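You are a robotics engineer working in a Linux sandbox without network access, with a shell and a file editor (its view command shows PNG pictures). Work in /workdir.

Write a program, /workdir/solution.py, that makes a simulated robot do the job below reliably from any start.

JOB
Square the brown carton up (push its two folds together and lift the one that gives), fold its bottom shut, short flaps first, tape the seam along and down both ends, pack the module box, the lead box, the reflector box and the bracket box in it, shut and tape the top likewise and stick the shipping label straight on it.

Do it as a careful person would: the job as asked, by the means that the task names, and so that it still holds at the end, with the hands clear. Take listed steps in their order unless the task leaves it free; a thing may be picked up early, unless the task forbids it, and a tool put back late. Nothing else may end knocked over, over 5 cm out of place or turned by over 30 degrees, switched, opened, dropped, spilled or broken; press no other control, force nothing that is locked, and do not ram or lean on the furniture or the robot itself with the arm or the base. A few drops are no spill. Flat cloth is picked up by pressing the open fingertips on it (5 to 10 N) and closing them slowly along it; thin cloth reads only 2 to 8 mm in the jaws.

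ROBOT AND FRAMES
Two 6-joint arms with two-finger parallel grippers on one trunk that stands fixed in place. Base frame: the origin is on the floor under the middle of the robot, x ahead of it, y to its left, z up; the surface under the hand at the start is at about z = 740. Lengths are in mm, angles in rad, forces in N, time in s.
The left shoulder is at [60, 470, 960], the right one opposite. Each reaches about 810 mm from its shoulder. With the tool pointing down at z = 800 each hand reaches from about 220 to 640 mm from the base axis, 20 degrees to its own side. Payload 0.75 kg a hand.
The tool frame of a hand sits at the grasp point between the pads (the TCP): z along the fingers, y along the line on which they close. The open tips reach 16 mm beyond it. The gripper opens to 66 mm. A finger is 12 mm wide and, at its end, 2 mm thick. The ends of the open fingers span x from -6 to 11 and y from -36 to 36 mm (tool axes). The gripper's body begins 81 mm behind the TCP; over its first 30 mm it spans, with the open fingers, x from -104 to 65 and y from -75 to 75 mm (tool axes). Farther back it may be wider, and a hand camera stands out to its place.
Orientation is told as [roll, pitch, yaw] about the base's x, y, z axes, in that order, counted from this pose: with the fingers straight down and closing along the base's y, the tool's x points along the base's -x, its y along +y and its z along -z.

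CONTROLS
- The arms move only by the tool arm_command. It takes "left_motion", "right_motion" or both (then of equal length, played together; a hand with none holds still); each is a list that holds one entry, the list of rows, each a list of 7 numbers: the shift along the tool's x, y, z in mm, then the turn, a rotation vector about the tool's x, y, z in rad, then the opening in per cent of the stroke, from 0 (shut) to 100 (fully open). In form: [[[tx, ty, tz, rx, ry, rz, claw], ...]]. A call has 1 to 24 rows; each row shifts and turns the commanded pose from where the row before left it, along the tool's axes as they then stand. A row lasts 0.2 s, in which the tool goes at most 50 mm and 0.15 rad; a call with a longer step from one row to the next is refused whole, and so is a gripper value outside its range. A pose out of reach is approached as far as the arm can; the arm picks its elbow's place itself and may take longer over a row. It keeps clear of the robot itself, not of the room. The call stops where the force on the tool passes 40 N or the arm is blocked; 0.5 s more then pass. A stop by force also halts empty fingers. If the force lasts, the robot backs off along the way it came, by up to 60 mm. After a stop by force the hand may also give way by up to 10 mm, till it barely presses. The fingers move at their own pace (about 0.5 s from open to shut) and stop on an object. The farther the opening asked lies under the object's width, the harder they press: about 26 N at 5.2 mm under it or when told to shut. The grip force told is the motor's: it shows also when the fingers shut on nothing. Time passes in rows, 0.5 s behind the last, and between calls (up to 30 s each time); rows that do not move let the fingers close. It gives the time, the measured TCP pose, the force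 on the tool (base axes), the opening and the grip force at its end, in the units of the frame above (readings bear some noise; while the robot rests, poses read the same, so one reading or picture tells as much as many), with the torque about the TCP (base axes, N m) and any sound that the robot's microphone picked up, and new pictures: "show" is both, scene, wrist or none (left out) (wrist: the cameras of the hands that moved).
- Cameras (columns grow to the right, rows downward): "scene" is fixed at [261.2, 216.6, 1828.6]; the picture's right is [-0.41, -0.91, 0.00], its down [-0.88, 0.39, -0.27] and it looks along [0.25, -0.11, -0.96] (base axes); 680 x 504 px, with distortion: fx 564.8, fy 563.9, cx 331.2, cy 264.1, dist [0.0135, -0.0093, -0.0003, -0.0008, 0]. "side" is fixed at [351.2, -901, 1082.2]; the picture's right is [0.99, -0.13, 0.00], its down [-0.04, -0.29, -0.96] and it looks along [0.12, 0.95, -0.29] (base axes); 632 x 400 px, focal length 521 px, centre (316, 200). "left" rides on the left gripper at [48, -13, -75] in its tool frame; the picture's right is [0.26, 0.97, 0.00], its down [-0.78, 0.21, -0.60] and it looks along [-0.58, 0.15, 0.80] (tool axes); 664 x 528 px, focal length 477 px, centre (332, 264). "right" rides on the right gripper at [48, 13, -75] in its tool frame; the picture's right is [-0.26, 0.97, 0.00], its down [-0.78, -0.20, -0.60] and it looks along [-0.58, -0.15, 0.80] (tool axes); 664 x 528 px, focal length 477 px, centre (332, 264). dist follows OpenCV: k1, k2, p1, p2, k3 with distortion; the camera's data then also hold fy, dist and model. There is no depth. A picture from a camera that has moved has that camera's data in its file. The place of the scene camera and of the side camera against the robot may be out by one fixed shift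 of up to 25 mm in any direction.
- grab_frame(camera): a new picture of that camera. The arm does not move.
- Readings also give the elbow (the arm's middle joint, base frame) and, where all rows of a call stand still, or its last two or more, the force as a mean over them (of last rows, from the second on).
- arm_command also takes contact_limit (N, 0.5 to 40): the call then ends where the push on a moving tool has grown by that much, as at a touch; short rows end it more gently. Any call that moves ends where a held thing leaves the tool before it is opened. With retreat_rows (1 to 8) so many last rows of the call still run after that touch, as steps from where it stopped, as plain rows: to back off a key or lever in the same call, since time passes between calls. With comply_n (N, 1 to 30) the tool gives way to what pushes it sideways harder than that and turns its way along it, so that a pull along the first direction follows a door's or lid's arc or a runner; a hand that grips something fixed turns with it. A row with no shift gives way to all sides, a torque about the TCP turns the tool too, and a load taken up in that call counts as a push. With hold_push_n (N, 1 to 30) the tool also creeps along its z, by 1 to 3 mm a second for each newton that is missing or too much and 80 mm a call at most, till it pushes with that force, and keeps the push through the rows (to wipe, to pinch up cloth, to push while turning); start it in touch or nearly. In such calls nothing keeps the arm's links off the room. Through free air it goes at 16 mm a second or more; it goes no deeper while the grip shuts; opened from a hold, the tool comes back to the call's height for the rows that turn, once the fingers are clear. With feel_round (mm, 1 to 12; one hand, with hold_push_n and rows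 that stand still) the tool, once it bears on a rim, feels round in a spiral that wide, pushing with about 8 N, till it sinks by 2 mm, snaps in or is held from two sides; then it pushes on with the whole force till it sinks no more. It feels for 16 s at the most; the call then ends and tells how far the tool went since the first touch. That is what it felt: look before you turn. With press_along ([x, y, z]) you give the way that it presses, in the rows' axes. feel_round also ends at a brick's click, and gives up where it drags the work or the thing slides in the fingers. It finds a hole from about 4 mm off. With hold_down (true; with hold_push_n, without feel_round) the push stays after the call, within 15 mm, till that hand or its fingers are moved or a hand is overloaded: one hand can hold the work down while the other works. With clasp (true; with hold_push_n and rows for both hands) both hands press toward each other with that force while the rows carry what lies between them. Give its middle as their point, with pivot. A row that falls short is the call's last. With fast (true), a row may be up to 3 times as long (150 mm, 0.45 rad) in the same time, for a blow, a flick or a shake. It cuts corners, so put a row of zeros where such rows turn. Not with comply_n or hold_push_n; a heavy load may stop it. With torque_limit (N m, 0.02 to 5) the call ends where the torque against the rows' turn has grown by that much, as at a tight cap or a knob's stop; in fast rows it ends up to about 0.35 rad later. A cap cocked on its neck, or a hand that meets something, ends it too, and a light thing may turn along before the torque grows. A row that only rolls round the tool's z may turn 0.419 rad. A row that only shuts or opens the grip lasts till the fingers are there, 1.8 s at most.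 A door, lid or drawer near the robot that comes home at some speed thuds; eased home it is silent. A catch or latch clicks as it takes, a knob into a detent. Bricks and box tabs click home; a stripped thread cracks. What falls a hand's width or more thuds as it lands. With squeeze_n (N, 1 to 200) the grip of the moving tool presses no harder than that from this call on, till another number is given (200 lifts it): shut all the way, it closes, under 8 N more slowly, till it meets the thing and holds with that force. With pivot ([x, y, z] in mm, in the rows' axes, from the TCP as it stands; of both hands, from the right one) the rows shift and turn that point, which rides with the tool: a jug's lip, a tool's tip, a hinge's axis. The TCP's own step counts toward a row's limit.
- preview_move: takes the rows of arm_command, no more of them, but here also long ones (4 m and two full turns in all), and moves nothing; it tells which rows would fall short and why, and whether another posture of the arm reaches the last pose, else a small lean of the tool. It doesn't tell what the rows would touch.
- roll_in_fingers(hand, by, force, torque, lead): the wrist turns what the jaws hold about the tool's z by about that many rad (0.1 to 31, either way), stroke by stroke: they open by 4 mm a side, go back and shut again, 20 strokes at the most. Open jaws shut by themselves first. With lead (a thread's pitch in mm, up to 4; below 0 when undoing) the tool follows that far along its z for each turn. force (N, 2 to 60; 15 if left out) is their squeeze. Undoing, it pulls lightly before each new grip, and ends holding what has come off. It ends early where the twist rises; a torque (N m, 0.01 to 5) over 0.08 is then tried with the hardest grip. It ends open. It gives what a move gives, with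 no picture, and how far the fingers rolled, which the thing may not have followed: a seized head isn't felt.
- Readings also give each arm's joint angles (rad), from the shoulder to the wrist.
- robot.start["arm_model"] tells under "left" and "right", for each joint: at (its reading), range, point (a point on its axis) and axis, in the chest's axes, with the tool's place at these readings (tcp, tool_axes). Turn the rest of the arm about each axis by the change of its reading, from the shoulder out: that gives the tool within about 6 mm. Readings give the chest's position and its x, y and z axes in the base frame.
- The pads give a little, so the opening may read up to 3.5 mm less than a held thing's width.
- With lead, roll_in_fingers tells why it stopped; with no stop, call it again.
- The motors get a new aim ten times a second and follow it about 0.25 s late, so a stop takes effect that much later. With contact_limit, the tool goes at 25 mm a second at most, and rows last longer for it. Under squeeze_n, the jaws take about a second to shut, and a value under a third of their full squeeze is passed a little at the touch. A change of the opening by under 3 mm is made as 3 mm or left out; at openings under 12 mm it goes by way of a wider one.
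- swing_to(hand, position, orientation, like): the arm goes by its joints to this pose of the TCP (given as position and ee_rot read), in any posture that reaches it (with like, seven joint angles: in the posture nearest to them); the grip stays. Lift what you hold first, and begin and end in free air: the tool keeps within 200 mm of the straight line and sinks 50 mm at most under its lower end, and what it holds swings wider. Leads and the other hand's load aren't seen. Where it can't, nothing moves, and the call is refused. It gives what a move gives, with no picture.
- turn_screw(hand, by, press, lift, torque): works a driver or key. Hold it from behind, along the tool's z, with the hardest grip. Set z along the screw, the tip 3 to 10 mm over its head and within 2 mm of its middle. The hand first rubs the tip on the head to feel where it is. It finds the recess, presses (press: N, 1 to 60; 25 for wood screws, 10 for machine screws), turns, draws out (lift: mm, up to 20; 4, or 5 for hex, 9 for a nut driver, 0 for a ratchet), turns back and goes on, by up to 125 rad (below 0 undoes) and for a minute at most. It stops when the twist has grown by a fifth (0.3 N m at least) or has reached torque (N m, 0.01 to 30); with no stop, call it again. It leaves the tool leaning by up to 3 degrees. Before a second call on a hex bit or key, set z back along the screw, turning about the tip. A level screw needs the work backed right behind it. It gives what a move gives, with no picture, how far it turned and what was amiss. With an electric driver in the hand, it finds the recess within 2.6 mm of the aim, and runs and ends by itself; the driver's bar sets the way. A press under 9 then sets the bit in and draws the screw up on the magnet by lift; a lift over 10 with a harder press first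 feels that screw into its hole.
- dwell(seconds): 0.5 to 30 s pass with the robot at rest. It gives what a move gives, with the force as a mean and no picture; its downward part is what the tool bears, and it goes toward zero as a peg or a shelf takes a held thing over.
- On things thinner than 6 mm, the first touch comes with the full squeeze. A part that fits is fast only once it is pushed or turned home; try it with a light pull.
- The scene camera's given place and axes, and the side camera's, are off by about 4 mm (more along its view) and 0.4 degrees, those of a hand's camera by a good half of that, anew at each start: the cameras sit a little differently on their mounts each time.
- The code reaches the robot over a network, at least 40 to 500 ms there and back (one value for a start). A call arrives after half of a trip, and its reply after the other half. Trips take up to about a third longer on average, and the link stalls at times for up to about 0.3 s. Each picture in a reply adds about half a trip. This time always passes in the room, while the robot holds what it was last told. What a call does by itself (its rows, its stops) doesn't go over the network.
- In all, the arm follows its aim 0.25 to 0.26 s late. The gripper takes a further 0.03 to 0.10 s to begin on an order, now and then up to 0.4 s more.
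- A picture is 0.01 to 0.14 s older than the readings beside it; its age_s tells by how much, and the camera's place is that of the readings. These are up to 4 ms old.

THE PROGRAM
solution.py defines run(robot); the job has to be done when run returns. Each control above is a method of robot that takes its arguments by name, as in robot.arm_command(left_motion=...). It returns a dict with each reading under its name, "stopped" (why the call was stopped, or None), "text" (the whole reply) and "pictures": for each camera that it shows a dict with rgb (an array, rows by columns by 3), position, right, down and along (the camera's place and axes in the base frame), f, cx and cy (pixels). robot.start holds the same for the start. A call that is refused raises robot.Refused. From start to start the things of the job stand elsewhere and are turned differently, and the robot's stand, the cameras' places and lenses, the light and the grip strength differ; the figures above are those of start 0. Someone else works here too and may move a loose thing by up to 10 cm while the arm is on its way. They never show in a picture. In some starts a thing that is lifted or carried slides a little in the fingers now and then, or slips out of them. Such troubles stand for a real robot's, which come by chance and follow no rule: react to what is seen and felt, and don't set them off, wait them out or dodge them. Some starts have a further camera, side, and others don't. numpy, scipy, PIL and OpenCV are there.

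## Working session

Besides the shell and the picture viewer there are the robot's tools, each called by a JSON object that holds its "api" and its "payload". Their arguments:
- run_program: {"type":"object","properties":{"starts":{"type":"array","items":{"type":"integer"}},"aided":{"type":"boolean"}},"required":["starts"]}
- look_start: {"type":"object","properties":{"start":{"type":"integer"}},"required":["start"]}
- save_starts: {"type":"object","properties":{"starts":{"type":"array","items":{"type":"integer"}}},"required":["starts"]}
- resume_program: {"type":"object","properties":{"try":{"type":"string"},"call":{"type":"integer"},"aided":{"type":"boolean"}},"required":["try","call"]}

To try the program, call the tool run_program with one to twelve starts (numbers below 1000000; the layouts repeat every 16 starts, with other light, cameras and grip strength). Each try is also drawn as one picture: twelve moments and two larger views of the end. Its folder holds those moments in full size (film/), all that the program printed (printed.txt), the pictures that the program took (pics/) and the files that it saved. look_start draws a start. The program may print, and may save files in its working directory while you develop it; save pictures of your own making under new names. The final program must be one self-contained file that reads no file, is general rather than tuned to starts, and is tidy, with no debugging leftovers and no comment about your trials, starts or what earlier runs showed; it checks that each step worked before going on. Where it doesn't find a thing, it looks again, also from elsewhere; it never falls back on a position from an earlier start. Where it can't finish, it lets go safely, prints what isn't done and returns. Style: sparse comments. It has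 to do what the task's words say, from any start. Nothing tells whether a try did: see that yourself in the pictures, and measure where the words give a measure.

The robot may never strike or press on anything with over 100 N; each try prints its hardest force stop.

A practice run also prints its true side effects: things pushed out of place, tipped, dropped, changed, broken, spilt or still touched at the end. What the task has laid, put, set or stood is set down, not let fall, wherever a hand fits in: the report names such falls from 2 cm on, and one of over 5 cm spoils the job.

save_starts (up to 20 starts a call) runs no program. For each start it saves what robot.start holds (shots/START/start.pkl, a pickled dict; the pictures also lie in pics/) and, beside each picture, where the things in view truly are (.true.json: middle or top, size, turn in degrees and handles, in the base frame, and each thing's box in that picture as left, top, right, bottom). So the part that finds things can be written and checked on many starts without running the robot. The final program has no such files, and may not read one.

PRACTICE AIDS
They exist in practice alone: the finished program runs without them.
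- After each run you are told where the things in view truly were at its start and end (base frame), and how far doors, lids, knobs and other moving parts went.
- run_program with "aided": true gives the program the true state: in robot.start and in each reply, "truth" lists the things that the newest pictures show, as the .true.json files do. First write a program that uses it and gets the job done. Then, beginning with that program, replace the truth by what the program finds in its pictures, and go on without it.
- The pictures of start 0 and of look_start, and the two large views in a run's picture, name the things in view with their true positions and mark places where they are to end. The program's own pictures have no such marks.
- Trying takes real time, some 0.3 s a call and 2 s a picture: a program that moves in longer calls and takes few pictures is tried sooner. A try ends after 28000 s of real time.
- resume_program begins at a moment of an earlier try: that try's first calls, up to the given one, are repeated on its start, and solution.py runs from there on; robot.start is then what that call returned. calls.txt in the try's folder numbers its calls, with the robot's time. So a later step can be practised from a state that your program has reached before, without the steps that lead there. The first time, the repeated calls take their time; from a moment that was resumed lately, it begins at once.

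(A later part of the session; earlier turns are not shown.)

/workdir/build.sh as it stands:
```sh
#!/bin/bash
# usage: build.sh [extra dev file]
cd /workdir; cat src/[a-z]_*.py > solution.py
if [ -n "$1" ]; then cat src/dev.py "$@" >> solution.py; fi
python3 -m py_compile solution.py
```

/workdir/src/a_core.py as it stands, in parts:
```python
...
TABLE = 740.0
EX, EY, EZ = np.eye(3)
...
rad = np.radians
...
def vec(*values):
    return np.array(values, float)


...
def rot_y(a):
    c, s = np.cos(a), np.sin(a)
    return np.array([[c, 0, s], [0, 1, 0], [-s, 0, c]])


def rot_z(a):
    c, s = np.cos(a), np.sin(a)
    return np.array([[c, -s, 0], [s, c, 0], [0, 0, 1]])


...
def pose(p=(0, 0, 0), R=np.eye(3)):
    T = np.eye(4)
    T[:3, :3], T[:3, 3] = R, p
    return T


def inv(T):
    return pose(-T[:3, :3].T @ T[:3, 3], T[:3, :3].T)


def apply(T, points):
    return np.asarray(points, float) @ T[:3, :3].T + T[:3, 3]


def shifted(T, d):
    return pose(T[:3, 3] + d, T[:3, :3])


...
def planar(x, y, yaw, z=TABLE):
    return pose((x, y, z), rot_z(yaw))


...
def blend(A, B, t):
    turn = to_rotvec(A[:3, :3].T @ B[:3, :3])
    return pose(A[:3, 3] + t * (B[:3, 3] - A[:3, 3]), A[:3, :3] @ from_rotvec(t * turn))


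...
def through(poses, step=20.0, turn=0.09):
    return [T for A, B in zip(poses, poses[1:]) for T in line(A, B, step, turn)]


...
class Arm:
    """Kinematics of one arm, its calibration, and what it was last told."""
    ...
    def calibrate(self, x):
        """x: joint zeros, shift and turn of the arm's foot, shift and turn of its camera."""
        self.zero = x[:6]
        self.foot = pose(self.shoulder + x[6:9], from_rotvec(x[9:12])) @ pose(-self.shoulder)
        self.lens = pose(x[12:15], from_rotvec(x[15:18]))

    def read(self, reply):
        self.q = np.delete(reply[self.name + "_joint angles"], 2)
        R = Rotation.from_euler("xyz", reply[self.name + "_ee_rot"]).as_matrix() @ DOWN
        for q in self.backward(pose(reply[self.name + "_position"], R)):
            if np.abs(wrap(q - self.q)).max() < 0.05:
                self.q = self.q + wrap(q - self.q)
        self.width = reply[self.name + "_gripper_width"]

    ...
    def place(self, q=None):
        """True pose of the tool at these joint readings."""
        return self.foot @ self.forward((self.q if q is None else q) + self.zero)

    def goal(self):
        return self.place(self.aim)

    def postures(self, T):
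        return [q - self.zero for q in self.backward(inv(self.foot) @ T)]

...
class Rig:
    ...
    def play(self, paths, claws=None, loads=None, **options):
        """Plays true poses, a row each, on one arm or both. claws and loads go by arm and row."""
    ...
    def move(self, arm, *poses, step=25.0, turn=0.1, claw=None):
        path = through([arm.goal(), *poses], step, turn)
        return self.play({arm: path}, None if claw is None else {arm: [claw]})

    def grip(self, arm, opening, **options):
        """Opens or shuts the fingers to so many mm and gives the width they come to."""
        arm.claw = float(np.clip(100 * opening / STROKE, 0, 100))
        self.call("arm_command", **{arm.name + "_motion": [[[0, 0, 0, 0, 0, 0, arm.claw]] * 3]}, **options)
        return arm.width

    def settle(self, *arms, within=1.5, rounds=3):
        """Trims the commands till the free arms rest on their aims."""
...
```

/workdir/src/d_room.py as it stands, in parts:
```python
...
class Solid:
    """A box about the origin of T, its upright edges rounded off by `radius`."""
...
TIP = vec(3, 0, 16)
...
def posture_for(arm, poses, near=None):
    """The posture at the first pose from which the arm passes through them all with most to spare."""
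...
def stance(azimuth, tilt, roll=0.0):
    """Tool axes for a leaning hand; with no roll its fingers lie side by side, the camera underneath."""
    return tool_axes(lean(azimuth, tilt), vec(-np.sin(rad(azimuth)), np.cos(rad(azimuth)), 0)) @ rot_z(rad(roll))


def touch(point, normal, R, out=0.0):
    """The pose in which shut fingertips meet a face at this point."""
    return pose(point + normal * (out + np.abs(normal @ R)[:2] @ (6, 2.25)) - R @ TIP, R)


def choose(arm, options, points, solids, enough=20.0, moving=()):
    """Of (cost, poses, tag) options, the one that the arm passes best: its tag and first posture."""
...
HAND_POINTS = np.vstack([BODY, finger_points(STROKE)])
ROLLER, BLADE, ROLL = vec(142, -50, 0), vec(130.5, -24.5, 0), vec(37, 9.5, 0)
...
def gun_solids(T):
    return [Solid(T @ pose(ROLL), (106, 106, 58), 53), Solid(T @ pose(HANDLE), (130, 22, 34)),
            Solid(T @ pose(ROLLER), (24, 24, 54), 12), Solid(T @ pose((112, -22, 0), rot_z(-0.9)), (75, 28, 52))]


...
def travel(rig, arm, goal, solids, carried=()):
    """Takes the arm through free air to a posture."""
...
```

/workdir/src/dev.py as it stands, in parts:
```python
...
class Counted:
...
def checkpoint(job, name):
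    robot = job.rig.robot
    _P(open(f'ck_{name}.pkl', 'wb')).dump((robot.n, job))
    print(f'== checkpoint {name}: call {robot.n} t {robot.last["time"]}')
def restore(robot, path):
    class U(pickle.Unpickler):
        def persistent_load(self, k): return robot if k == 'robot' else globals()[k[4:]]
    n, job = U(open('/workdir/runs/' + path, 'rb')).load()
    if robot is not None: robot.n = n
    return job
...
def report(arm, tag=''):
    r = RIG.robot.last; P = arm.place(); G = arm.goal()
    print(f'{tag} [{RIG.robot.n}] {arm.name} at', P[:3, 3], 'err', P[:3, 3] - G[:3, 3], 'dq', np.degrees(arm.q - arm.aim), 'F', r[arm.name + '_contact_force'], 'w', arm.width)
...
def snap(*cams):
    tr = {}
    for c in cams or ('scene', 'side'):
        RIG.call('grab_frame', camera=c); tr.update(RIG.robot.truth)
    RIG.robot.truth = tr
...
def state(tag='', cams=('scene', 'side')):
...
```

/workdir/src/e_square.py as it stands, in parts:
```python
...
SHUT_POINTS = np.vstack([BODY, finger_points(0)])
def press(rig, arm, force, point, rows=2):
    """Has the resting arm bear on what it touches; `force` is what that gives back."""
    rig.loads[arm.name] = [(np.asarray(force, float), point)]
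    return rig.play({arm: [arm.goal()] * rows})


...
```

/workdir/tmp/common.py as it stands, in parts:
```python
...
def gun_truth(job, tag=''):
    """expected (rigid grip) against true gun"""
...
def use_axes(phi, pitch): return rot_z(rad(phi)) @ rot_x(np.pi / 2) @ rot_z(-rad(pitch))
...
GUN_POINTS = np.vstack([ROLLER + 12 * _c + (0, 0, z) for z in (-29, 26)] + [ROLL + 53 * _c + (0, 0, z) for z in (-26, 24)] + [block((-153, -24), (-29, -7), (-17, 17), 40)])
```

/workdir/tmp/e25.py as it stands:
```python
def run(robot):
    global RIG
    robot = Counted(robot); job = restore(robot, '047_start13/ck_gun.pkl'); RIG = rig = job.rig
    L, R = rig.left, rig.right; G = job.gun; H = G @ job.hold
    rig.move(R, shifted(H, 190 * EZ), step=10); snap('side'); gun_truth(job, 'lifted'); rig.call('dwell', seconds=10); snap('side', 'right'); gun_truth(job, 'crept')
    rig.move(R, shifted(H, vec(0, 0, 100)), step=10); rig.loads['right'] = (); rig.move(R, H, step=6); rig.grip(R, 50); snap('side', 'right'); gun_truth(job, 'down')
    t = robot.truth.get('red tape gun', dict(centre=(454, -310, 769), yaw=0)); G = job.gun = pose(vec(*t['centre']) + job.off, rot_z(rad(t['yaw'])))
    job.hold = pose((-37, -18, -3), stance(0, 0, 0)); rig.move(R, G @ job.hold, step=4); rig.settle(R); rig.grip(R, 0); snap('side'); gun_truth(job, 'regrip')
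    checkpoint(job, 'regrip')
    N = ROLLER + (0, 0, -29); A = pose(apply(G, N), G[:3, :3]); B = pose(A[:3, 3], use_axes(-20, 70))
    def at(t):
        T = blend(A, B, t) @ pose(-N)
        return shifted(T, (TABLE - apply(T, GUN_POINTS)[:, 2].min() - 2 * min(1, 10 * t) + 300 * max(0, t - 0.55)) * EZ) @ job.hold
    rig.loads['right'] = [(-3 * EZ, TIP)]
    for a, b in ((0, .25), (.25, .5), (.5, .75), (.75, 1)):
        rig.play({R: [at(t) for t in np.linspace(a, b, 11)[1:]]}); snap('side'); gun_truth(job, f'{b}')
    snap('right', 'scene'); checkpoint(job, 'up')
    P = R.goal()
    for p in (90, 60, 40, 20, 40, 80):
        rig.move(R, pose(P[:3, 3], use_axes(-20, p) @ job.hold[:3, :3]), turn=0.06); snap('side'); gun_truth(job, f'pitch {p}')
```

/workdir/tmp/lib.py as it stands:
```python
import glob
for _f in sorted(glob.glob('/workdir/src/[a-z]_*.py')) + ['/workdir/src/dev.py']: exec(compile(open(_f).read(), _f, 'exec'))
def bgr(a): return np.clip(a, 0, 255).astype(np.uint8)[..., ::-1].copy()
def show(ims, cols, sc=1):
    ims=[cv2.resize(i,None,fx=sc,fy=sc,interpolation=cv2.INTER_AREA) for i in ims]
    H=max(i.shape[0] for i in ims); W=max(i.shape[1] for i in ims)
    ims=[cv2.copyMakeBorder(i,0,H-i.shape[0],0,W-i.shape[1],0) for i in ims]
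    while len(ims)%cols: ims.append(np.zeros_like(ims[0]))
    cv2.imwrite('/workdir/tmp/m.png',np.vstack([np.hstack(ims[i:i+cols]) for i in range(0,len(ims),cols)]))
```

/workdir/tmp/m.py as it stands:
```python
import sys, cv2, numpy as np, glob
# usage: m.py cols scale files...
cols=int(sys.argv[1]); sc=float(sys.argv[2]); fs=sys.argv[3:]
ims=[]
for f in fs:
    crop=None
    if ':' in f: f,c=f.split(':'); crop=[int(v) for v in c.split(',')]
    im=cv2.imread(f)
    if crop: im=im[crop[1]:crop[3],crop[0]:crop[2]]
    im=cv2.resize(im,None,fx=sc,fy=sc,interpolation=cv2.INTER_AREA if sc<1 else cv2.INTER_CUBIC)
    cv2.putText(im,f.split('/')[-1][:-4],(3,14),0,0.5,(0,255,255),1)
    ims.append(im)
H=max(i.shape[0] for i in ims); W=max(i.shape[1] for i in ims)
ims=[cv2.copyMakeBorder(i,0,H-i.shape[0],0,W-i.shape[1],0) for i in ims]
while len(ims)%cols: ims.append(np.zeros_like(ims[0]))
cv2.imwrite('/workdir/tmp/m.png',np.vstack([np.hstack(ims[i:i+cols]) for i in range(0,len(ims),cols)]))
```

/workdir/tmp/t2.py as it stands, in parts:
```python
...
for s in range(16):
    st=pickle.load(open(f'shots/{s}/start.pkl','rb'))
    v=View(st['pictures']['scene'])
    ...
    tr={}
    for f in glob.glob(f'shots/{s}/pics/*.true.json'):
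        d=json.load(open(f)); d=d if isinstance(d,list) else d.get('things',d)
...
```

```bash
cd /workdir
cat >> tmp/common.py <<'EOF'
def gun_at(job, s, z, pitch, y=0):
    return job.U @ pose((s, y, z), use_axes(0, pitch)) @ pose(-ROLLER) @ job.hold
def roller_at(job): return apply(inv(job.U) @ RIG.right.place() @ inv(job.hold), ROLLER)
def straddle(job, s, a, R, level=177, out=0, r=56):
    t = rad(a); Rw = job.U[:3, :3] @ R
    p = apply(job.U, (s, 0, level + r * np.cos(t) + 1.7 * np.sin(t) + out + 6 * abs(Rw[2, 0])))
    return pose(p - Rw @ TIP, Rw), 100 / 66 * min(66, 2 * (76.7 - r * np.sin(t) + 1.7 * np.cos(t)))
EOF
cat > tmp/e26.py <<'EOF'
def run(robot):
    global RIG
    robot = Counted(robot); job = restore(robot, '048_start13/ck_up.pkl'); RIG = rig = job.rig
    L, R = rig.left, rig.right; job.hold0 = job.hold
    job.hold = inv(pose((2.5, -3.3, 0), rot_y(rad(3)))) @ job.hold
    U = job.U = planar(390.8, 9.7, rad(-44)); tube = [Solid(U @ pose((0, 0, 115)), (230, 160, 230))]
    Rl, q = choose(L, [(r / 900, [straddle(job, -75, a, stance(0, 35, r), out=o)[0] for a, o in ((50, 30), (90, 0))], stance(0, 35, r)) for r in (0, 180)], HAND_POINTS, job.S)
    job.Rl = Rl
    rig.grip(L, 66); travel(rig, L, q, job.S + tube)
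    steps = [(50, o) for o in (20, 10, 0)] + [(a, 0) for a in range(53, 91, 3)] + [(90, 0)] * 2
    P = [straddle(job, -75, a, Rl, out=o) for a, o in steps]
    rig.play({L: [p for p, _ in P]}, {L: [c for _, c in P]}, {L: [[(np.interp(a, [53, 90], [0, 20]) * EZ, TIP)] for a, _ in steps]}); rig.loads['left'] = [(20 * EZ, TIP)]
    state('held'); report(L)
    rig.loads['right'] = [(-3.5 * EZ, inv(job.hold)[:3, 3] * 0 + apply(inv(job.hold), (15, 0, 0)))]
    path = [gun_at(job, 150, 127, 85), gun_at(job, 125, 127, 85), gun_at(job, 125, 190, 85), gun_at(job, 0, 190, 85), gun_at(job, -100, 190, 40), gun_at(job, -125, 127, 40), gun_at(job, -125, 127, 70)]
    sp, q = posture_for(R, through(path)); print('spare', sp, q)
    travel(rig, R, q, job.S + tube, [apply(inv(job.hold), GUN_POINTS)]); rig.settle(R); snap('side', 'right'); gun_truth(job, 'before')
    checkpoint(job, 'ready')
    rig.move(R, gun_at(job, 121, 127, 85), step=4); snap('side'); gun_truth(job, 'touch'); print(roller_at(job))
    rig.move(R, gun_at(job, 121, 176, 85), step=5); snap('side'); gun_truth(job, 'wall'); print(roller_at(job))
    rig.play({R: [gun_at(job, 113.4 + 8 * np.cos(a), 178.7 + 8 * np.sin(a), 85) for a in rad(np.arange(0, 91, 22.5))]})
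    rig.move(R, gun_at(job, 20, 186, 85), step=6); state('top', ('side', 'scene', 'left', 'right')); gun_truth(job, 'top'); print(roller_at(job)); report(R)
    checkpoint(job, 'half')
EOF
./build.sh tmp/common.py tmp/e26.py && python3 tmp/dry.py | grep -v unseen
```

```text
spare -1.0 NoneTraceback (most recent call last):
  File "/workdir/tmp/dry.py", line 22, in <module>
    G['run'](Fake())
    ~~~~~~~~^^^^^^^^
  File "/workdir/solution.py", line 1055, in run
    travel(rig, R, q, job.S + tube, [apply(inv(job.hold), GUN_POINTS)]); rig.settle(R); snap('side', 'right'); gun_truth(job, 'before')
    ~~~~~~^^^^^^^^^^^^^^^^^^^^^^^^^^^^^^^^^^^^^^^^^^^^^^^^^^^^^^^^^^^^^
  File "/workdir/solution.py", line 783, in travel
    way = route(arm, goal, points, solids) or route(arm, goal, points, solids, 12.0)
          ~~~~~^^^^^^^^^^^^^^^^^^^^^^^^^^^
  File "/workdir/solution.py", line 744, in route
    ends = [(tool(q), min(clearance(arm, q, points, solids), want) - 4) for q in (arm.aim, goal)]
             ~~~~^^^
  File "/workdir/solution.py", line 742, in tool
    return arm.forward(q)[:3, 3]
           ~~~~~~~~~~~^^^
  File "/workdir/solution.py", line 171, in forward
    _, _, wrist, R = self.links(q)
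                     ~~~~~~~~~~^^^
  File "/workdir/solution.py", line 162, in links
    A = rot_z(m * q[0])
                  ~^^^
TypeError: 'NoneType' object is not subscriptable
```

{"api": "resume_program", "payload": {"try": "048_start13", "call": 273, "aided": true}}

```text
start 13: the program crashed; ended at 540 s after 8 calls; force stops 0; side effects: wp carton back bottom is still touched; wp carton front bottom is still touched; wp gun is still touched; picture: runs/049_start13/film.png
truly, at the start (base frame, mm): brown carton middle [425.0, 55.0, 742.0], turned -90.0 degrees; module box middle [305.0, 272.0, 758.0], turned -105.0 degrees; brown carton inside top [380.0, 55.0, 818.0], turned -90.0 degrees; lead box middle [445.0, 244.0, 755.0], turned 174.0 degrees; reflector box middle [401.0, 463.0, 751.0], turned 10.0 degrees; bracket box middle [419.0, -461.0, 756.0], turned 79.0 degrees; shipping label middle [555.0, 270.0, 815.0], turned -90.0 degrees; brown carton back bottom flap middle [336.0, -95.0, 751.0], turned to 0.0 degrees (shut 90.0, open 0.0); brown carton front bottom flap middle [336.0, 55.0, 742.0], turned to 0.0 degrees (shut 90.0, open 0.0); brown carton right bottom flap middle [340.0, -130.0, 744.0], turned to -0.0 degrees (shut 90.0, open 0.0); brown carton left bottom flap middle [340.0, 90.0, 748.0], turned to 0.0 degrees (shut 90.0, open 0.0); label feeder middle [581.0, 270.0, 777.0], turned -90.0 degrees; brown carton back wall middle [425.0, -95.0, 751.0], turned to 178.0 degrees (shut 90.0, open 0.0); brown carton right wall middle [425.0, -130.0, 744.0], turned to 2.0 degrees (shut 90.0, open 0.0); brown carton left wall middle [425.0, 90.0, 748.0], turned to 2.0 degrees (shut 90.0, open 0.0); brown carton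 back top flap middle [514.0, -95.0, 751.0], turned to 0.0 degrees (shut 90.0, open 0.0)
truly, at the end (base frame, mm): brown carton middle [336.0, -47.0, 866.0], turned -44.0 degrees; module box middle [305.0, 272.0, 758.0], turned -105.0 degrees; brown carton inside top [389.0, 8.0, 911.0], turned -44.0 degrees; lead box middle [445.0, 244.0, 755.0], turned 174.0 degrees; reflector box middle [401.0, 463.0, 751.0], turned 10.0 degrees; bracket box middle [419.0, -461.0, 756.0], turned 79.0 degrees; shipping label middle [555.0, 270.0, 815.0], turned -90.0 degrees; brown carton left bottom flap middle [337.0, 57.0, 913.0], turned to 90.0 degrees (shut 90.0, open 0.0); red tape gun middle [576.0, -392.0, 1032.0], turned -11.0 degrees; brown carton left wall middle [311.0, 84.0, 866.0], turned to 87.9 degrees (shut 90.0, open 0.0); brown carton front bottom flap middle [363.0, -20.0, 917.0], turned to 90.3 degrees (shut 90.0, open 0.0); brown carton back bottom flap middle [420.0, 32.0, 917.0], turned to 90.3 degrees (shut 90.0, open 0.0); brown carton back wall middle [446.0, 60.0, 866.0], turned to 92.1 degrees (shut 90.0, open 0.0); brown carton left top flap middle [310.0, 84.0, 781.0], turned to -1.0 degrees (shut 90.0, open 0.0); brown carton right bottom flap middle [445.0, -44.0, 913.0], turned to 90.1 degrees (shut 90.0, open 0.0); brown carton front top flap middle [337.0, -46.0, 778.0], turned to 1.4 degrees (shut 90.0, open 0.0)
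truly, parts that move: brown carton back bottom flap turns from 90 (shut) to 0 (open) degrees: 0 at the start, 0 to 90.3 on the way, 90.3 at the end; brown carton front bottom flap turns from 90 (shut) to 0 (open) degrees: 0 at the start, 0 to 90.3 on the way, 90.3 at the end; brown carton right bottom flap turns from 90 (shut) to 0 (open) degrees: -0 at the start, -0 to 90.1 on the way, 90.1 at the end; brown carton left bottom flap turns from 90 (shut) to 0 (open) degrees: 0 at the start, 0 to 90 on the way, 90 at the end; brown carton back wall turns from 90 (shut) to 0 (open) degrees: 178 at the start, 91.9 to 178 on the way, 92.1 at the end; brown carton right wall turns from 90 (shut) to 0 (open) degrees: 2 at the start, 2 to 88.1 on the way, 88.1 at the end; brown carton left wall turns from 90 (shut) to 0 (open) degrees: 2 at the start, 2 to 88.1 on the way, 87.9 at the end; brown carton back top flap turns from 90 (shut) to 0 (open) degrees: 0 at the start, 0 to 0 on the way, 0 at the end
held [281] mid [391.2   6.5 866.3] axis [   0    0 -100] yaw 46 th 88 bb=90 fb=90 ft=1 lb=90 lt=-1 rb=90
 [281] left at [328.6  67.  935.6] err [-3.4  0.5 -1.4] dq [ 0.4 -0.2  0.5 -0.2 -0.1  0.6] F [-4.8, 2.3, 36.6] w 42.1
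spare -1.0 None
Traceback (most recent call last):
  File "solution.py", line 1055, in run
    travel(rig, R, q, job.S + tube, [apply(inv(job.hold), GUN_POINTS)]); rig.settle(R); snap('side', 'right'); gun_truth(job, 'before')
    ~~~~~~^^^^^^^^^^^^^^^^^^^^^^^^^^^^^^^^^^^^^^^^^^^^^^^^^^^^^^^^^^^^^
  File "solution.py", line 783, in travel
    way = route(arm, goal, points, solids) or route(arm, goal, points, solids, 12.0)
          ~~~~~^^^^^^^^^^^^^^^^^^^^^^^^^^^
  File "solution.py", line 744, in route
    ends = [(tool(q), min(clearance(arm, q, points, solids), want) - 4) for q in (arm.aim, goal)]
             ~~~~^^^
  File "solution.py", line 742, in tool
    return arm.forward(q)[:3, 3]
           ~~~~~~~~~~~^^^
  File "solution.py", line 171, in forward
    _, _, wrist, R = self.links(q)
                     ~~~~~~~~~~^^^
  File "solution.py", line 162, in links
    A = rot_z(m * q[0])
                  ~^^^
TypeError: 'NoneType' object is not subscriptable
```

```bash
cd /workdir; cat > tmp/t4.py <<'EOF'
exec(open('/workdir/tmp/lib.py').read()); exec(open('/workdir/tmp/common.py').read())
job = restore(None, '048_start13/ck_up.pkl'); R = job.rig.right
job.U = planar(390.8, 9.7, rad(-44))
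def path(l): return [gun_at(job, 150, l-50, 85), gun_at(job, 125, l-50, 85), gun_at(job, 125, l+13, 85), gun_at(job, 0, l+13, 85), gun_at(job, -125, l+13, 40), gun_at(job, -125, l-50, 40), gun_at(job, -125, l-50, 70)]
for T in path(177): print(T[:3,3], [np.degrees(q).round() for q in R.postures(T)])
for roll in (0, 180):
  job.hold = pose((-37, -18, -3), stance(0, 0, roll))
  for phi in (-45,-35,-25,-15):
    out=[]
    for cy in (40, 10, -20, -50):
        job.U = planar(390, cy, rad(phi))
        out.append([round(posture_for(R, through(path(l)))[0],2) for l in (177,104)])
    print(roll, phi, np.array(out).tolist())
EOF
python3 tmp/t4.py
```

```text
[ 512.5 -103.6 1048.1] [array([ 36.,  18., 110., 161.,  40.,  10.]), array([  36.,   18.,  110.,  -19.,  -38., -170.])]
[ 494.5  -86.3 1048.1] [array([ 40.,  17., 110., 166.,  39.,   5.]), array([  40.,   17.,  110.,  -14.,  -37., -175.])]
[ 494.5  -86.3 1111.1] [array([ 40.,  11., 106., 163.,  29.,   9.]), array([  40.,   11.,  106.,  -17.,  -27., -171.])]
[ 404.6    0.6 1111.1] [array([  59.,   12.,  104., -157.,   30.,  -26.]), array([ 59.,  12., 104.,  23., -28., 154.])]
[ 219.1  179.7 1069.6] [array([  88.,   36.,   73., -113.,   46., -111.]), array([ 88.,  36.,  73.,  67., -44.,  69.])]
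[ 219.1  179.7 1006.6] [array([  88.,   42.,   76., -121.,   50., -100.]), array([ 88.,  42.,  76.,  59., -48.,  80.])]
[ 280.6  120.3 1046.1] [array([  80.,   29.,   91., -130.,   45.,  -62.]), array([ 80.,  29.,  91.,  50., -43., 118.])]
0 -45 [[-0.11, -0.08], [-1.0, -1.0], [-1.0, -1.0], [-1.0, -1.0]]
0 -35 [[-1.0, -0.92], [-1.0, -0.86], [-0.95, -0.81], [-0.9, -0.77]]
0 -25 [[-0.72, -0.59], [-0.67, -0.55], [-0.63, -0.52], [-0.59, -0.49]]
0 -15 [[-0.3, -0.24], [-0.26, -0.22], [-0.24, -0.19], [-0.21, -0.17]]
180 -45 [[0.37, 0.24], [0.47, 0.34], [0.57, 0.42], [0.56, 0.49]]
180 -35 [[0.51, 0.4], [0.55, 0.48], [0.55, 0.55], [0.55, 0.59]]
180 -25 [[0.55, 0.53], [0.56, 0.58], [0.56, 0.59], [0.56, 0.59]]
180 -15 [[0.54, 0.43], [0.56, 0.47], [0.56, 0.52], [0.56, 0.55]]
```

```bash
cd /workdir; cat > tmp/t5.py <<'EOF'
exec(open('/workdir/tmp/lib.py').read()); exec(open('/workdir/tmp/common.py').read())
import glob, json
job = restore(None, '048_start13/ck_up.pkl'); R = job.rig.right; R.calibrate(np.zeros(18))
def raise_path(G, hold, phi, pitch):
    N = ROLLER + (0, 0, -29); A = pose(apply(G, N), G[:3, :3]); B = pose(A[:3, 3], use_axes(phi, pitch))
    def at(t):
        T = blend(A, B, t) @ pose(-N)
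        return shifted(T, (TABLE - apply(T, GUN_POINTS)[:, 2].min() - 2 * min(1, 10 * t) + 300 * max(0, t - 0.55)) * EZ) @ hold
    return [at(t) for t in np.linspace(0, 1, 21)]
TR = {}
for s in range(16):
    th = {}
    for f in glob.glob(f'shots/{s}/pics/*.true.json'):
        for t in json.load(open(f))['things']: th[t['name']] = t
    TR[s] = th
    g = th.get('red tape gun')
    if not g: print(s, 'unseen'); continue
    G = pose(g['centre'], rot_z(rad(g['yaw'])))
    st = pickle.load(open(f'shots/{s}/start.pkl', 'rb'))
    R = Arm('right', st)
    out = []
    for roll in (0, 180):
        hold = pose((-39, -18, -3), stance(0, 0, roll))
        out.append([(round(r[0], 2), None if r[1] is None else int(np.degrees(r[1][5]))) for r in (posture_for(R, raise_path(G, hold, g['yaw'] + d, 65)) for d in (-40, -20, 10))])
    print(s, g['centre'][:2], g['yaw'], str(out).replace('np.float64', ''))
pickle.dump(TR, open('tmp/truth.pkl', 'wb'))
EOF
python3 tmp/t5.py
```

```text
0 [470.0, -245.0] 14.0 [[((0.58), 13), ((0.56), 13), (-1.0, None)], [((0.03), -166), ((0.05), -166), (-1.0, None)]]
1 [504.0, -209.0] 0.0 [[((0.53), 30), ((0.53), 30), ((0.22), 30)], [((0.18), -149), ((0.28), -149), ((0.22), -149)]]
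2 unseen
3 unseen
4 [504.0, -260.0] 0.0 [[((0.58), 25), ((0.57), 25), ((0.18), 25)], [((0.11), -154), ((0.21), -154), ((0.18), -154)]]
5 [492.0, -162.0] 10.0 [[((0.49), 25), ((0.45), 25), (-1.0, None)], [((0.23), -154), ((0.29), -154), (-1.0, None)]]
6 unseen
7 unseen
8 unseen
9 unseen
10 unseen
11 unseen
12 unseen
13 unseen
14 unseen
15 unseen
```

```bash
cd /workdir; cat >> tmp/common.py <<'EOF'
def raise_path(G, hold, phi, pitch):
    N = ROLLER + (0, 0, -29); A = pose(apply(G, N), G[:3, :3]); B = pose(A[:3, 3], use_axes(phi, pitch))
    def at(t):
        T = blend(A, B, t) @ pose(-N)
        return shifted(T, (TABLE - apply(T, GUN_POINTS)[:, 2].min() - 2 * min(1, 10 * t) + 300 * max(0, t - 0.55)) * EZ) @ hold
    return [at(t) for t in np.linspace(0, 1, 33)]
EOF
python3 - <<'EOF'
s=open('/workdir/tmp/e26.py').read()
s=s.replace("'048_start13/ck_up.pkl'","'048_start13/ck_regrip.pkl'")
s=s.replace("""    L, R = rig.left, rig.right; job.hold0 = job.hold
""","""    L, R = rig.left, rig.right; G = job.gun
    rig.grip(R, 50); rig.move(R, shifted(R.goal(), 80 * EZ)); job.hold = job.hold0 = pose((-39, -18, -3), stance(0, 0, 180))
    P = raise_path(G, job.hold, -20, 70); travel(rig, R, posture_for(R, [shifted(P[0], 80 * EZ)] + P)[1], job.S + gun_solids(G))
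    rig.move(R, P[0], step=12); rig.settle(R); rig.grip(R, 0); snap('right'); rig.loads['right'] = [(-3 * EZ, TIP)]; rig.play({R: P}); snap('side', 'right'); gun_truth(job, 'up')
""").replace("[0, 20]","[0, 14]").replace("(20 * EZ","(14 * EZ")
open('/workdir/tmp/e26.py','w').write(s)
EOF
./build.sh tmp/common.py tmp/e26.py && python3 tmp/dry.py | grep -v unseen
```

```text
spare 0.45430831141599315 [ 0.7  0.3  1.9 -0.3 -0.6  0.2]
[121.  -0. 127.]
[121.   0. 176.]
[ 20.   0. 186.]
dry ok
```

{"api": "resume_program", "payload": {"try": "048_start13", "call": 263, "aided": true}}

```text
start 13: the program ran to its end; ended at 565 s after 35 calls; force stops 0; side effects: wp carton back bottom is still touched; wp carton front bottom is still touched; wp gun is still touched; picture: runs/050_start13/film.png
truly, at the start (base frame, mm): brown carton middle [425.0, 55.0, 742.0], turned -90.0 degrees; module box middle [305.0, 272.0, 758.0], turned -105.0 degrees; brown carton inside top [380.0, 55.0, 818.0], turned -90.0 degrees; lead box middle [445.0, 244.0, 755.0], turned 174.0 degrees; reflector box middle [401.0, 463.0, 751.0], turned 10.0 degrees; bracket box middle [419.0, -461.0, 756.0], turned 79.0 degrees; shipping label middle [555.0, 270.0, 815.0], turned -90.0 degrees; brown carton back bottom flap middle [336.0, -95.0, 751.0], turned to 0.0 degrees (shut 90.0, open 0.0); brown carton front bottom flap middle [336.0, 55.0, 742.0], turned to 0.0 degrees (shut 90.0, open 0.0); brown carton right bottom flap middle [340.0, -130.0, 744.0], turned to -0.0 degrees (shut 90.0, open 0.0); brown carton left bottom flap middle [340.0, 90.0, 748.0], turned to 0.0 degrees (shut 90.0, open 0.0); label feeder middle [581.0, 270.0, 777.0], turned -90.0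 degrees; brown carton back wall middle [425.0, -95.0, 751.0], turned to 178.0 degrees (shut 90.0, open 0.0); brown carton right wall middle [425.0, -130.0, 744.0], turned to 2.0 degrees (shut 90.0, open 0.0); brown carton left wall middle [425.0, 90.0, 748.0], turned to 2.0 degrees (shut 90.0, open 0.0); brown carton back top flap middle [514.0, -95.0, 751.0], turned to 0.0 degrees (shut 90.0, open 0.0)
truly, at the end (base frame, mm): brown carton middle [336.0, -47.0, 866.0], turned -44.0 degrees; module box middle [305.0, 272.0, 758.0], turned -105.0 degrees; brown carton inside top [389.0, 8.0, 911.0], turned -44.0 degrees; lead box middle [445.0, 244.0, 755.0], turned 174.0 degrees; reflector box middle [401.0, 463.0, 751.0], turned 10.0 degrees; bracket box middle [419.0, -461.0, 756.0], turned 79.0 degrees; shipping label middle [555.0, 270.0, 815.0], turned -90.0 degrees; brown carton left bottom flap middle [337.0, 56.0, 913.0], turned to 90.0 degrees (shut 90.0, open 0.0); red tape gun middle [435.0, -35.0, 1076.0], turned -49.0 degrees; brown carton left wall middle [311.0, 84.0, 866.0], turned to 87.9 degrees (shut 90.0, open 0.0); brown carton front bottom flap middle [363.0, -20.0, 917.0], turned to 90.3 degrees (shut 90.0, open 0.0); brown carton back bottom flap middle [420.0, 32.0, 917.0], turned to 90.3 degrees (shut 90.0, open 0.0); brown carton back wall middle [446.0, 60.0, 866.0], turned to 92.1 degrees (shut 90.0, open 0.0); brown carton left top flap middle [310.0, 84.0, 781.0], turned to -1.0 degrees (shut 90.0, open 0.0); brown carton right bottom flap middle [445.0, -44.0, 913.0], turned to 90.0 degrees (shut 90.0, open 0.0); brown carton front top flap middle [337.0, -47.0, 778.0], turned to 1.5 degrees (shut 90.0, open 0.0)
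truly, parts that move: brown carton back bottom flap turns from 90 (shut) to 0 (open) degrees: 0 at the start, 0 to 90.3 on the way, 90.3 at the end; brown carton front bottom flap turns from 90 (shut) to 0 (open) degrees: 0 at the start, 0 to 90.3 on the way, 90.3 at the end; brown carton right bottom flap turns from 90 (shut) to 0 (open) degrees: -0 at the start, -0 to 90 on the way, 90 at the end; brown carton left bottom flap turns from 90 (shut) to 0 (open) degrees: 0 at the start, 0 to 90 on the way, 90 at the end; brown carton back wall turns from 90 (shut) to 0 (open) degrees: 178 at the start, 91.9 to 178 on the way, 92.1 at the end; brown carton right wall turns from 90 (shut) to 0 (open) degrees: 2 at the start, 2 to 88.1 on the way, 87.9 at the end; brown carton left wall turns from 90 (shut) to 0 (open) degrees: 2 at the start, 2 to 88.1 on the way, 87.9 at the end; brown carton back top flap turns from 90 (shut) to 0 (open) degrees: 0 at the start, 0 to 0.6 on the way, 0.6 at the end
up [274] gun c(in expected) [ 4.3 -3.1  2.4] tilt 91 exp 90 droop 1.3 pry 0.2 w 21.8
held [282] mid [391.2   6.5 866.3] axis [   0    0 -100] yaw 46 th 88 bb=90 fb=90 ft=2 lb=90 lt=-1 rb=90
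 [282] left at [329.   66.9 935.8] err [-3.   0.5 -1.2] dq [ 0.4 -0.2  0.5 -0.7 -0.1  0.8] F [-4.2, 2.1, 28.3] w 42.8
spare 0.45430831141599315 [ 0.7  0.3  1.9 -0.3 -0.6  0.2]
before [288] gun c(in expected) [2.6 1.4 1.5] tilt 89 exp 90 droop -1.1 pry 0.3 w 21.8
== checkpoint ready: call 288 t 554.1
touch [290] gun c(in expected) [2.5 1.2 1.7] tilt 89 exp 90 droop -1.5 pry 0.1 w 21.8
[125.    0.4 125.3]
wall [292] gun c(in expected) [2.3 1.1 1.2] tilt 88 exp 90 droop -1.2 pry 0.6 w 21.8
[124.8  -1.6 171.8]
   #294 arm_command: heard: rip, rip
top [298] mid [391.2   6.5 866.3] axis [   0    0 -100] yaw 46 th 88 bb=90 fb=90 ft=2 lb=90 lt=-1 rb=90
top [298] gun c(in expected) [2.6 1.  1.2] tilt 90 exp 91 droop -1.0 pry 0.3 w 21.8
[ 21.4   2.9 192.7]
 [298] right at [ 423.8  -14.9 1118.4] err [ 1.2 -1.1  6.8] dq [-0.1 -0.3 -0.3  0.1 -0.2 -0.1] F [-3.7, -7.7, -2.1] w 21.8
== checkpoint half: call 298 t 564.6
```

```bash
cd /workdir; P=runs/050_start13/pics; ls $P | grep png | tr '\n' ' '; python3 tmp/m.py 2 1 $(ls $P/*side.png | tail -3) $(ls $P/*left.png | tail -1) $(ls $P/*scene.png | tail -1) $(ls $P/*right.png | tail -1)
```

```text
321_side.png 328_right.png 331_side.png 332_right.png 340_scene.png 341_side.png 346_side.png 347_right.png 349_side.png 351_side.png 354_side.png 355_scene.png 356_left.png 357_right.png 
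```

View /workdir/tmp/m.png

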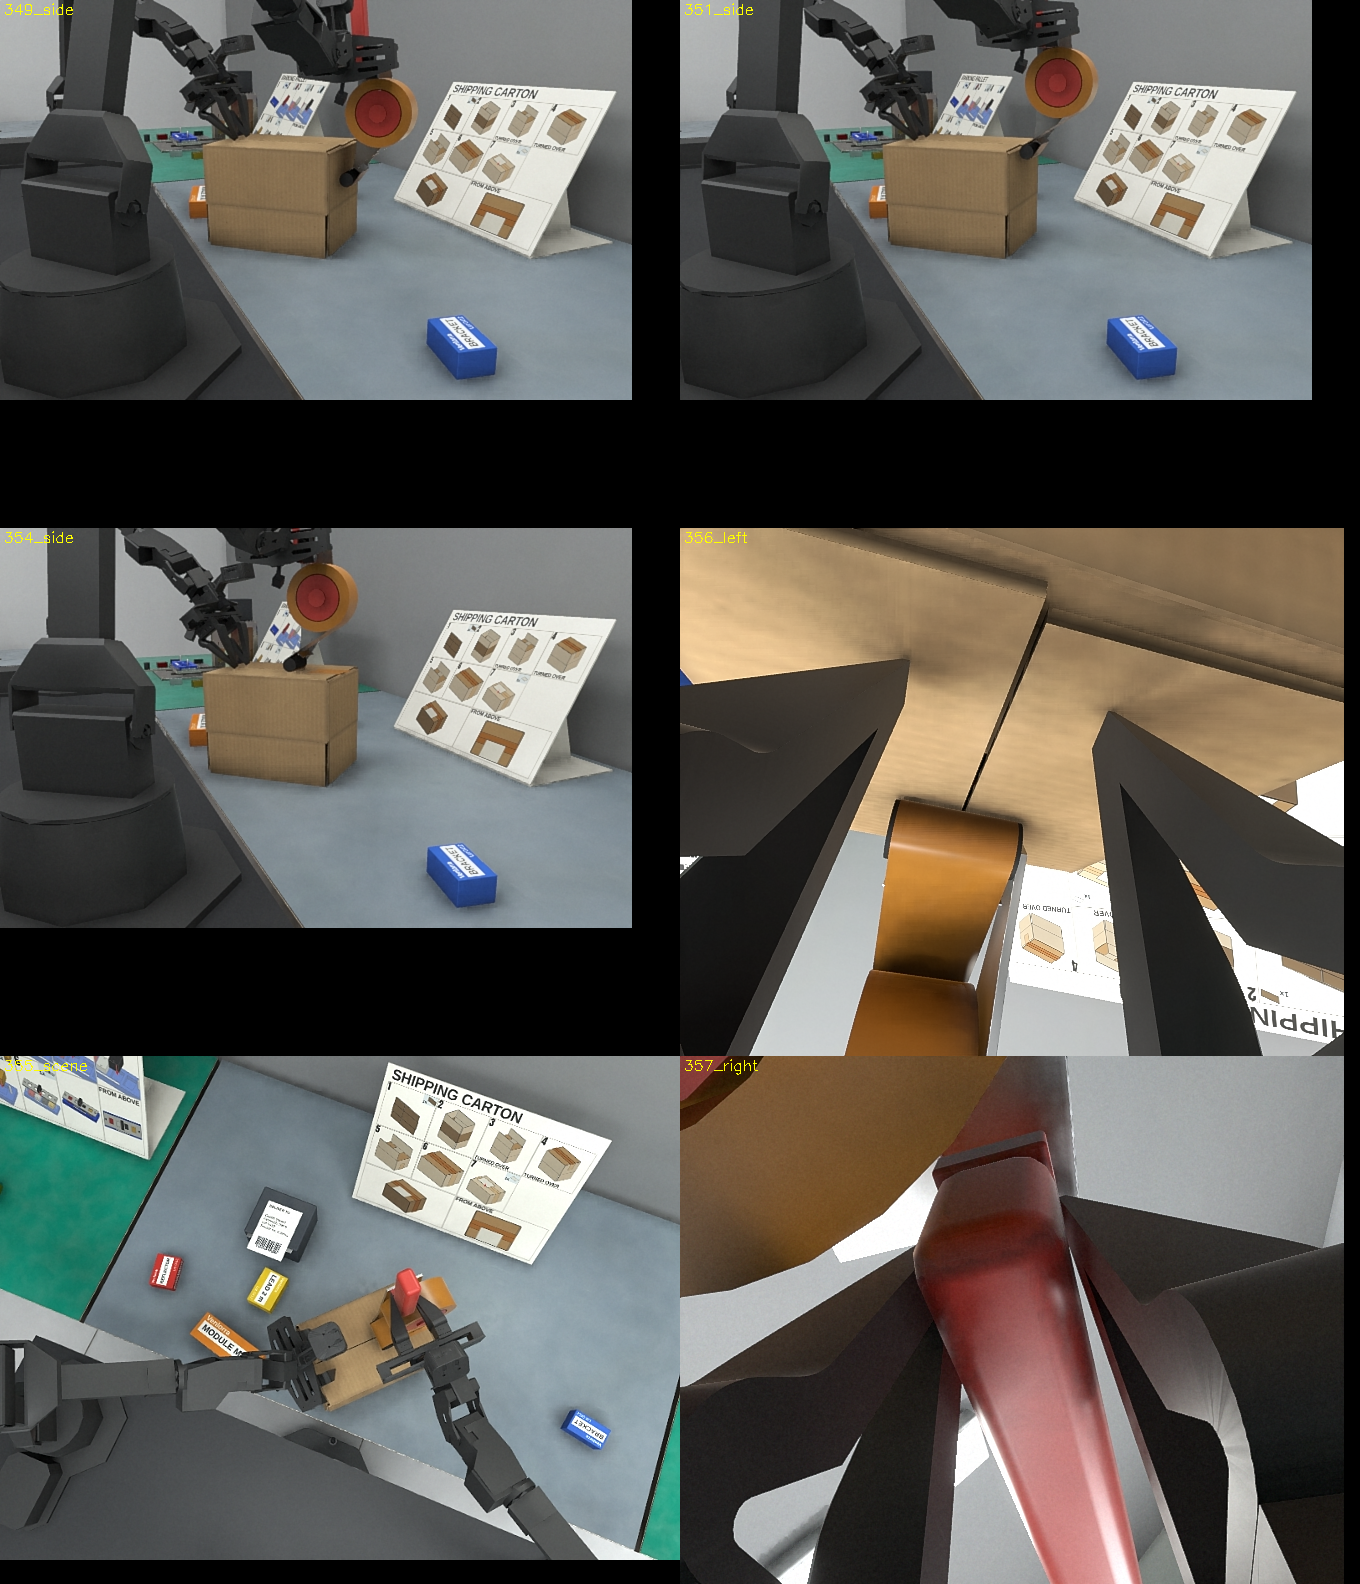

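```bash
cd /workdir; P=runs/050_start13/pics; python3 tmp/m.py 2 4 $P/349_side.png:290,120,420,220 $P/354_side.png:260,100,390,200  $P/355_scene.png:350,200,480,300 $P/351_side.png:290,110,420,210
```

```text
(no output)
```

View /workdir/tmp/m.png

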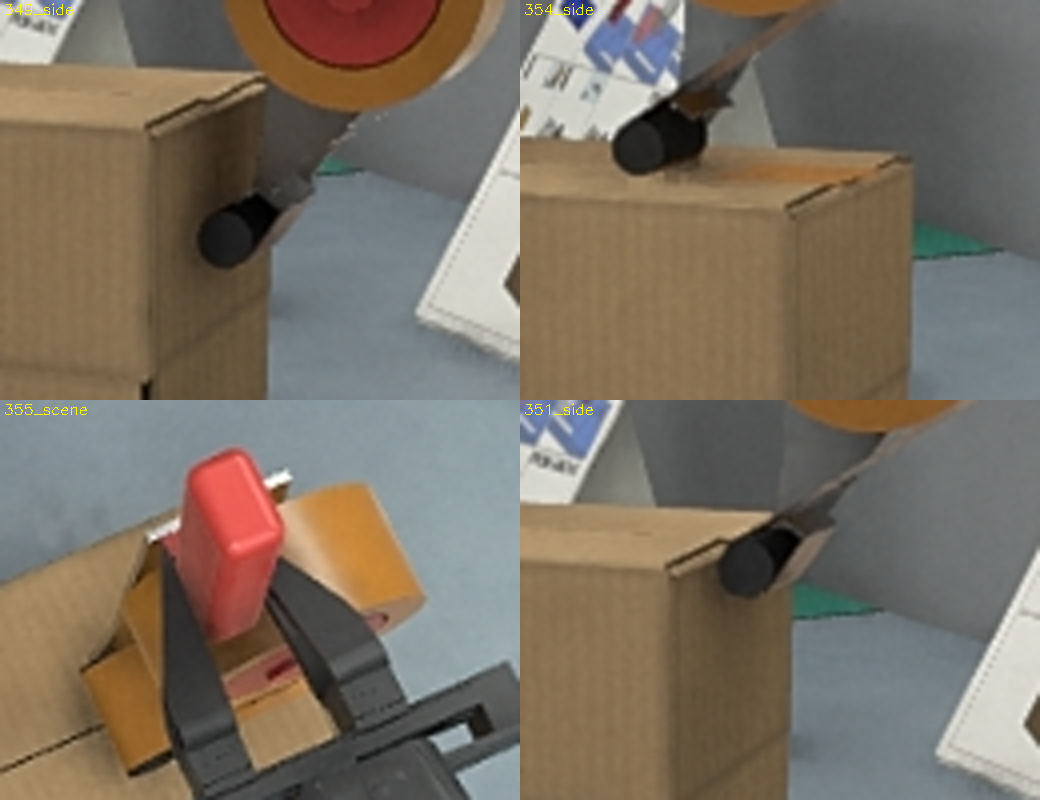

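```bash
cd /workdir
cat > tmp/e27.py <<'EOF'
def run(robot):
    global RIG
    robot = Counted(robot); job = restore(robot, '050_start13/ck_ready.pkl'); RIG = rig = job.rig
    L, R = rig.left, rig.right; U = job.U
    job.hold = inv(pose((2.5, 1.2, 1.5), rot_y(rad(-1.2)))) @ job.hold
    tip = apply(inv(job.hold), ROLLER)
    def lay(steps, f=4):
        P = [gun_at(job, s + 10 * np.cos(rad(a)), z + 10 * np.sin(rad(a)), p) for s, z, a, p in steps]
        rig.play({R: P}, loads={R: [[(U[:3, :3] @ vec(np.cos(rad(a)), 0, np.sin(rad(a))) * f, tip)] for s, z, a, p in steps]})
    def tell(tag, *cams): snap(*cams); gun_truth(job, tag); print('    roller', roller_at(job), 'F', robot.last['right_contact_force'], robot.last['right_ft_torque'])
    E, Z = 113.4, 178.7
    rig.move(R, gun_at(job, 126, 122, 85), step=5); lay([(E, 122, 0, 85)] * 2); tell('touch', 'side')
    lay([(E, z, 0, 85) for z in np.linspace(126, Z, 12)]); tell('wall', 'side')
    lay([(E, Z, a, 85) for a in (20, 45, 70, 90)] + [(s, Z, 90, 85) for s in np.linspace(E - 5, 0, 18)]); tell('top', 'side', 'left')
    checkpoint(job, 'half')
    rig.loads['left'] = (); rig.move(L, L.goal() @ pose((0, 0, -15)), step=5); rig.move(L, L.goal() @ pose((0, 0, -50))); state('let go', ('side', 'left'))
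    opts = []
    for az in (-90, -75, -60):
        for s in (0, -30):
            Rw = U[:3, :3] @ stance(az, 40, 180); P = [touch(apply(U, (s, 58, Z)), EZ, Rw, o) for o in (50, 0)]
            opts.append(((90 + az) / 60 - s / 100, P, P))
    P, q = choose(L, opts, SHUT_POINTS, job.S); rig.grip(L, 0)
    tube = [Solid(U @ pose((0, 0, 90)), (230, 160, 180))]
    travel(rig, L, q, job.S + tube + gun_solids(R.place() @ inv(job.hold)))
    rig.move(L, shifted(P[1], 8 * EZ), step=12); rig.move(L, P[1], step=3); press(rig, L, 12 * EZ, TIP); state('second hold', ('side',)); report(L)
    lay([(s, Z, 90, p) for s, p in zip(np.linspace(-5, -E, 22), np.linspace(83, 35, 22))]); tell('end', 'side', 'scene')
    lay([(-E, Z, a, 35) for a in (110, 135, 160, 180)] + [(-E, z, 180, 35) for z in np.linspace(Z - 5, Z - 75, 14)]); tell('down', 'side', 'scene'); state('', ())
    checkpoint(job, 'down')
    for p in (50, 60, 70, 80):
        T = U @ pose((-E + 1, 0, Z - 49), use_axes(0, p)) @ pose(-BLADE) @ job.hold
        rig.move(R, T, step=5, turn=0.04); tell(f'pitch {p}', 'side')
    rig.move(R, shifted(T, -40 * U[:3, 0]), step=5); tell('away', 'side', 'scene'); state('', ())
EOF
./build.sh tmp/common.py tmp/e27.py && python3 tmp/dry.py | tail -3
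```

```text
away gun unseen
    roller [-175.5    0.   113.9] F [0, 0, 0] [0, 0, 0]
dry ok
```

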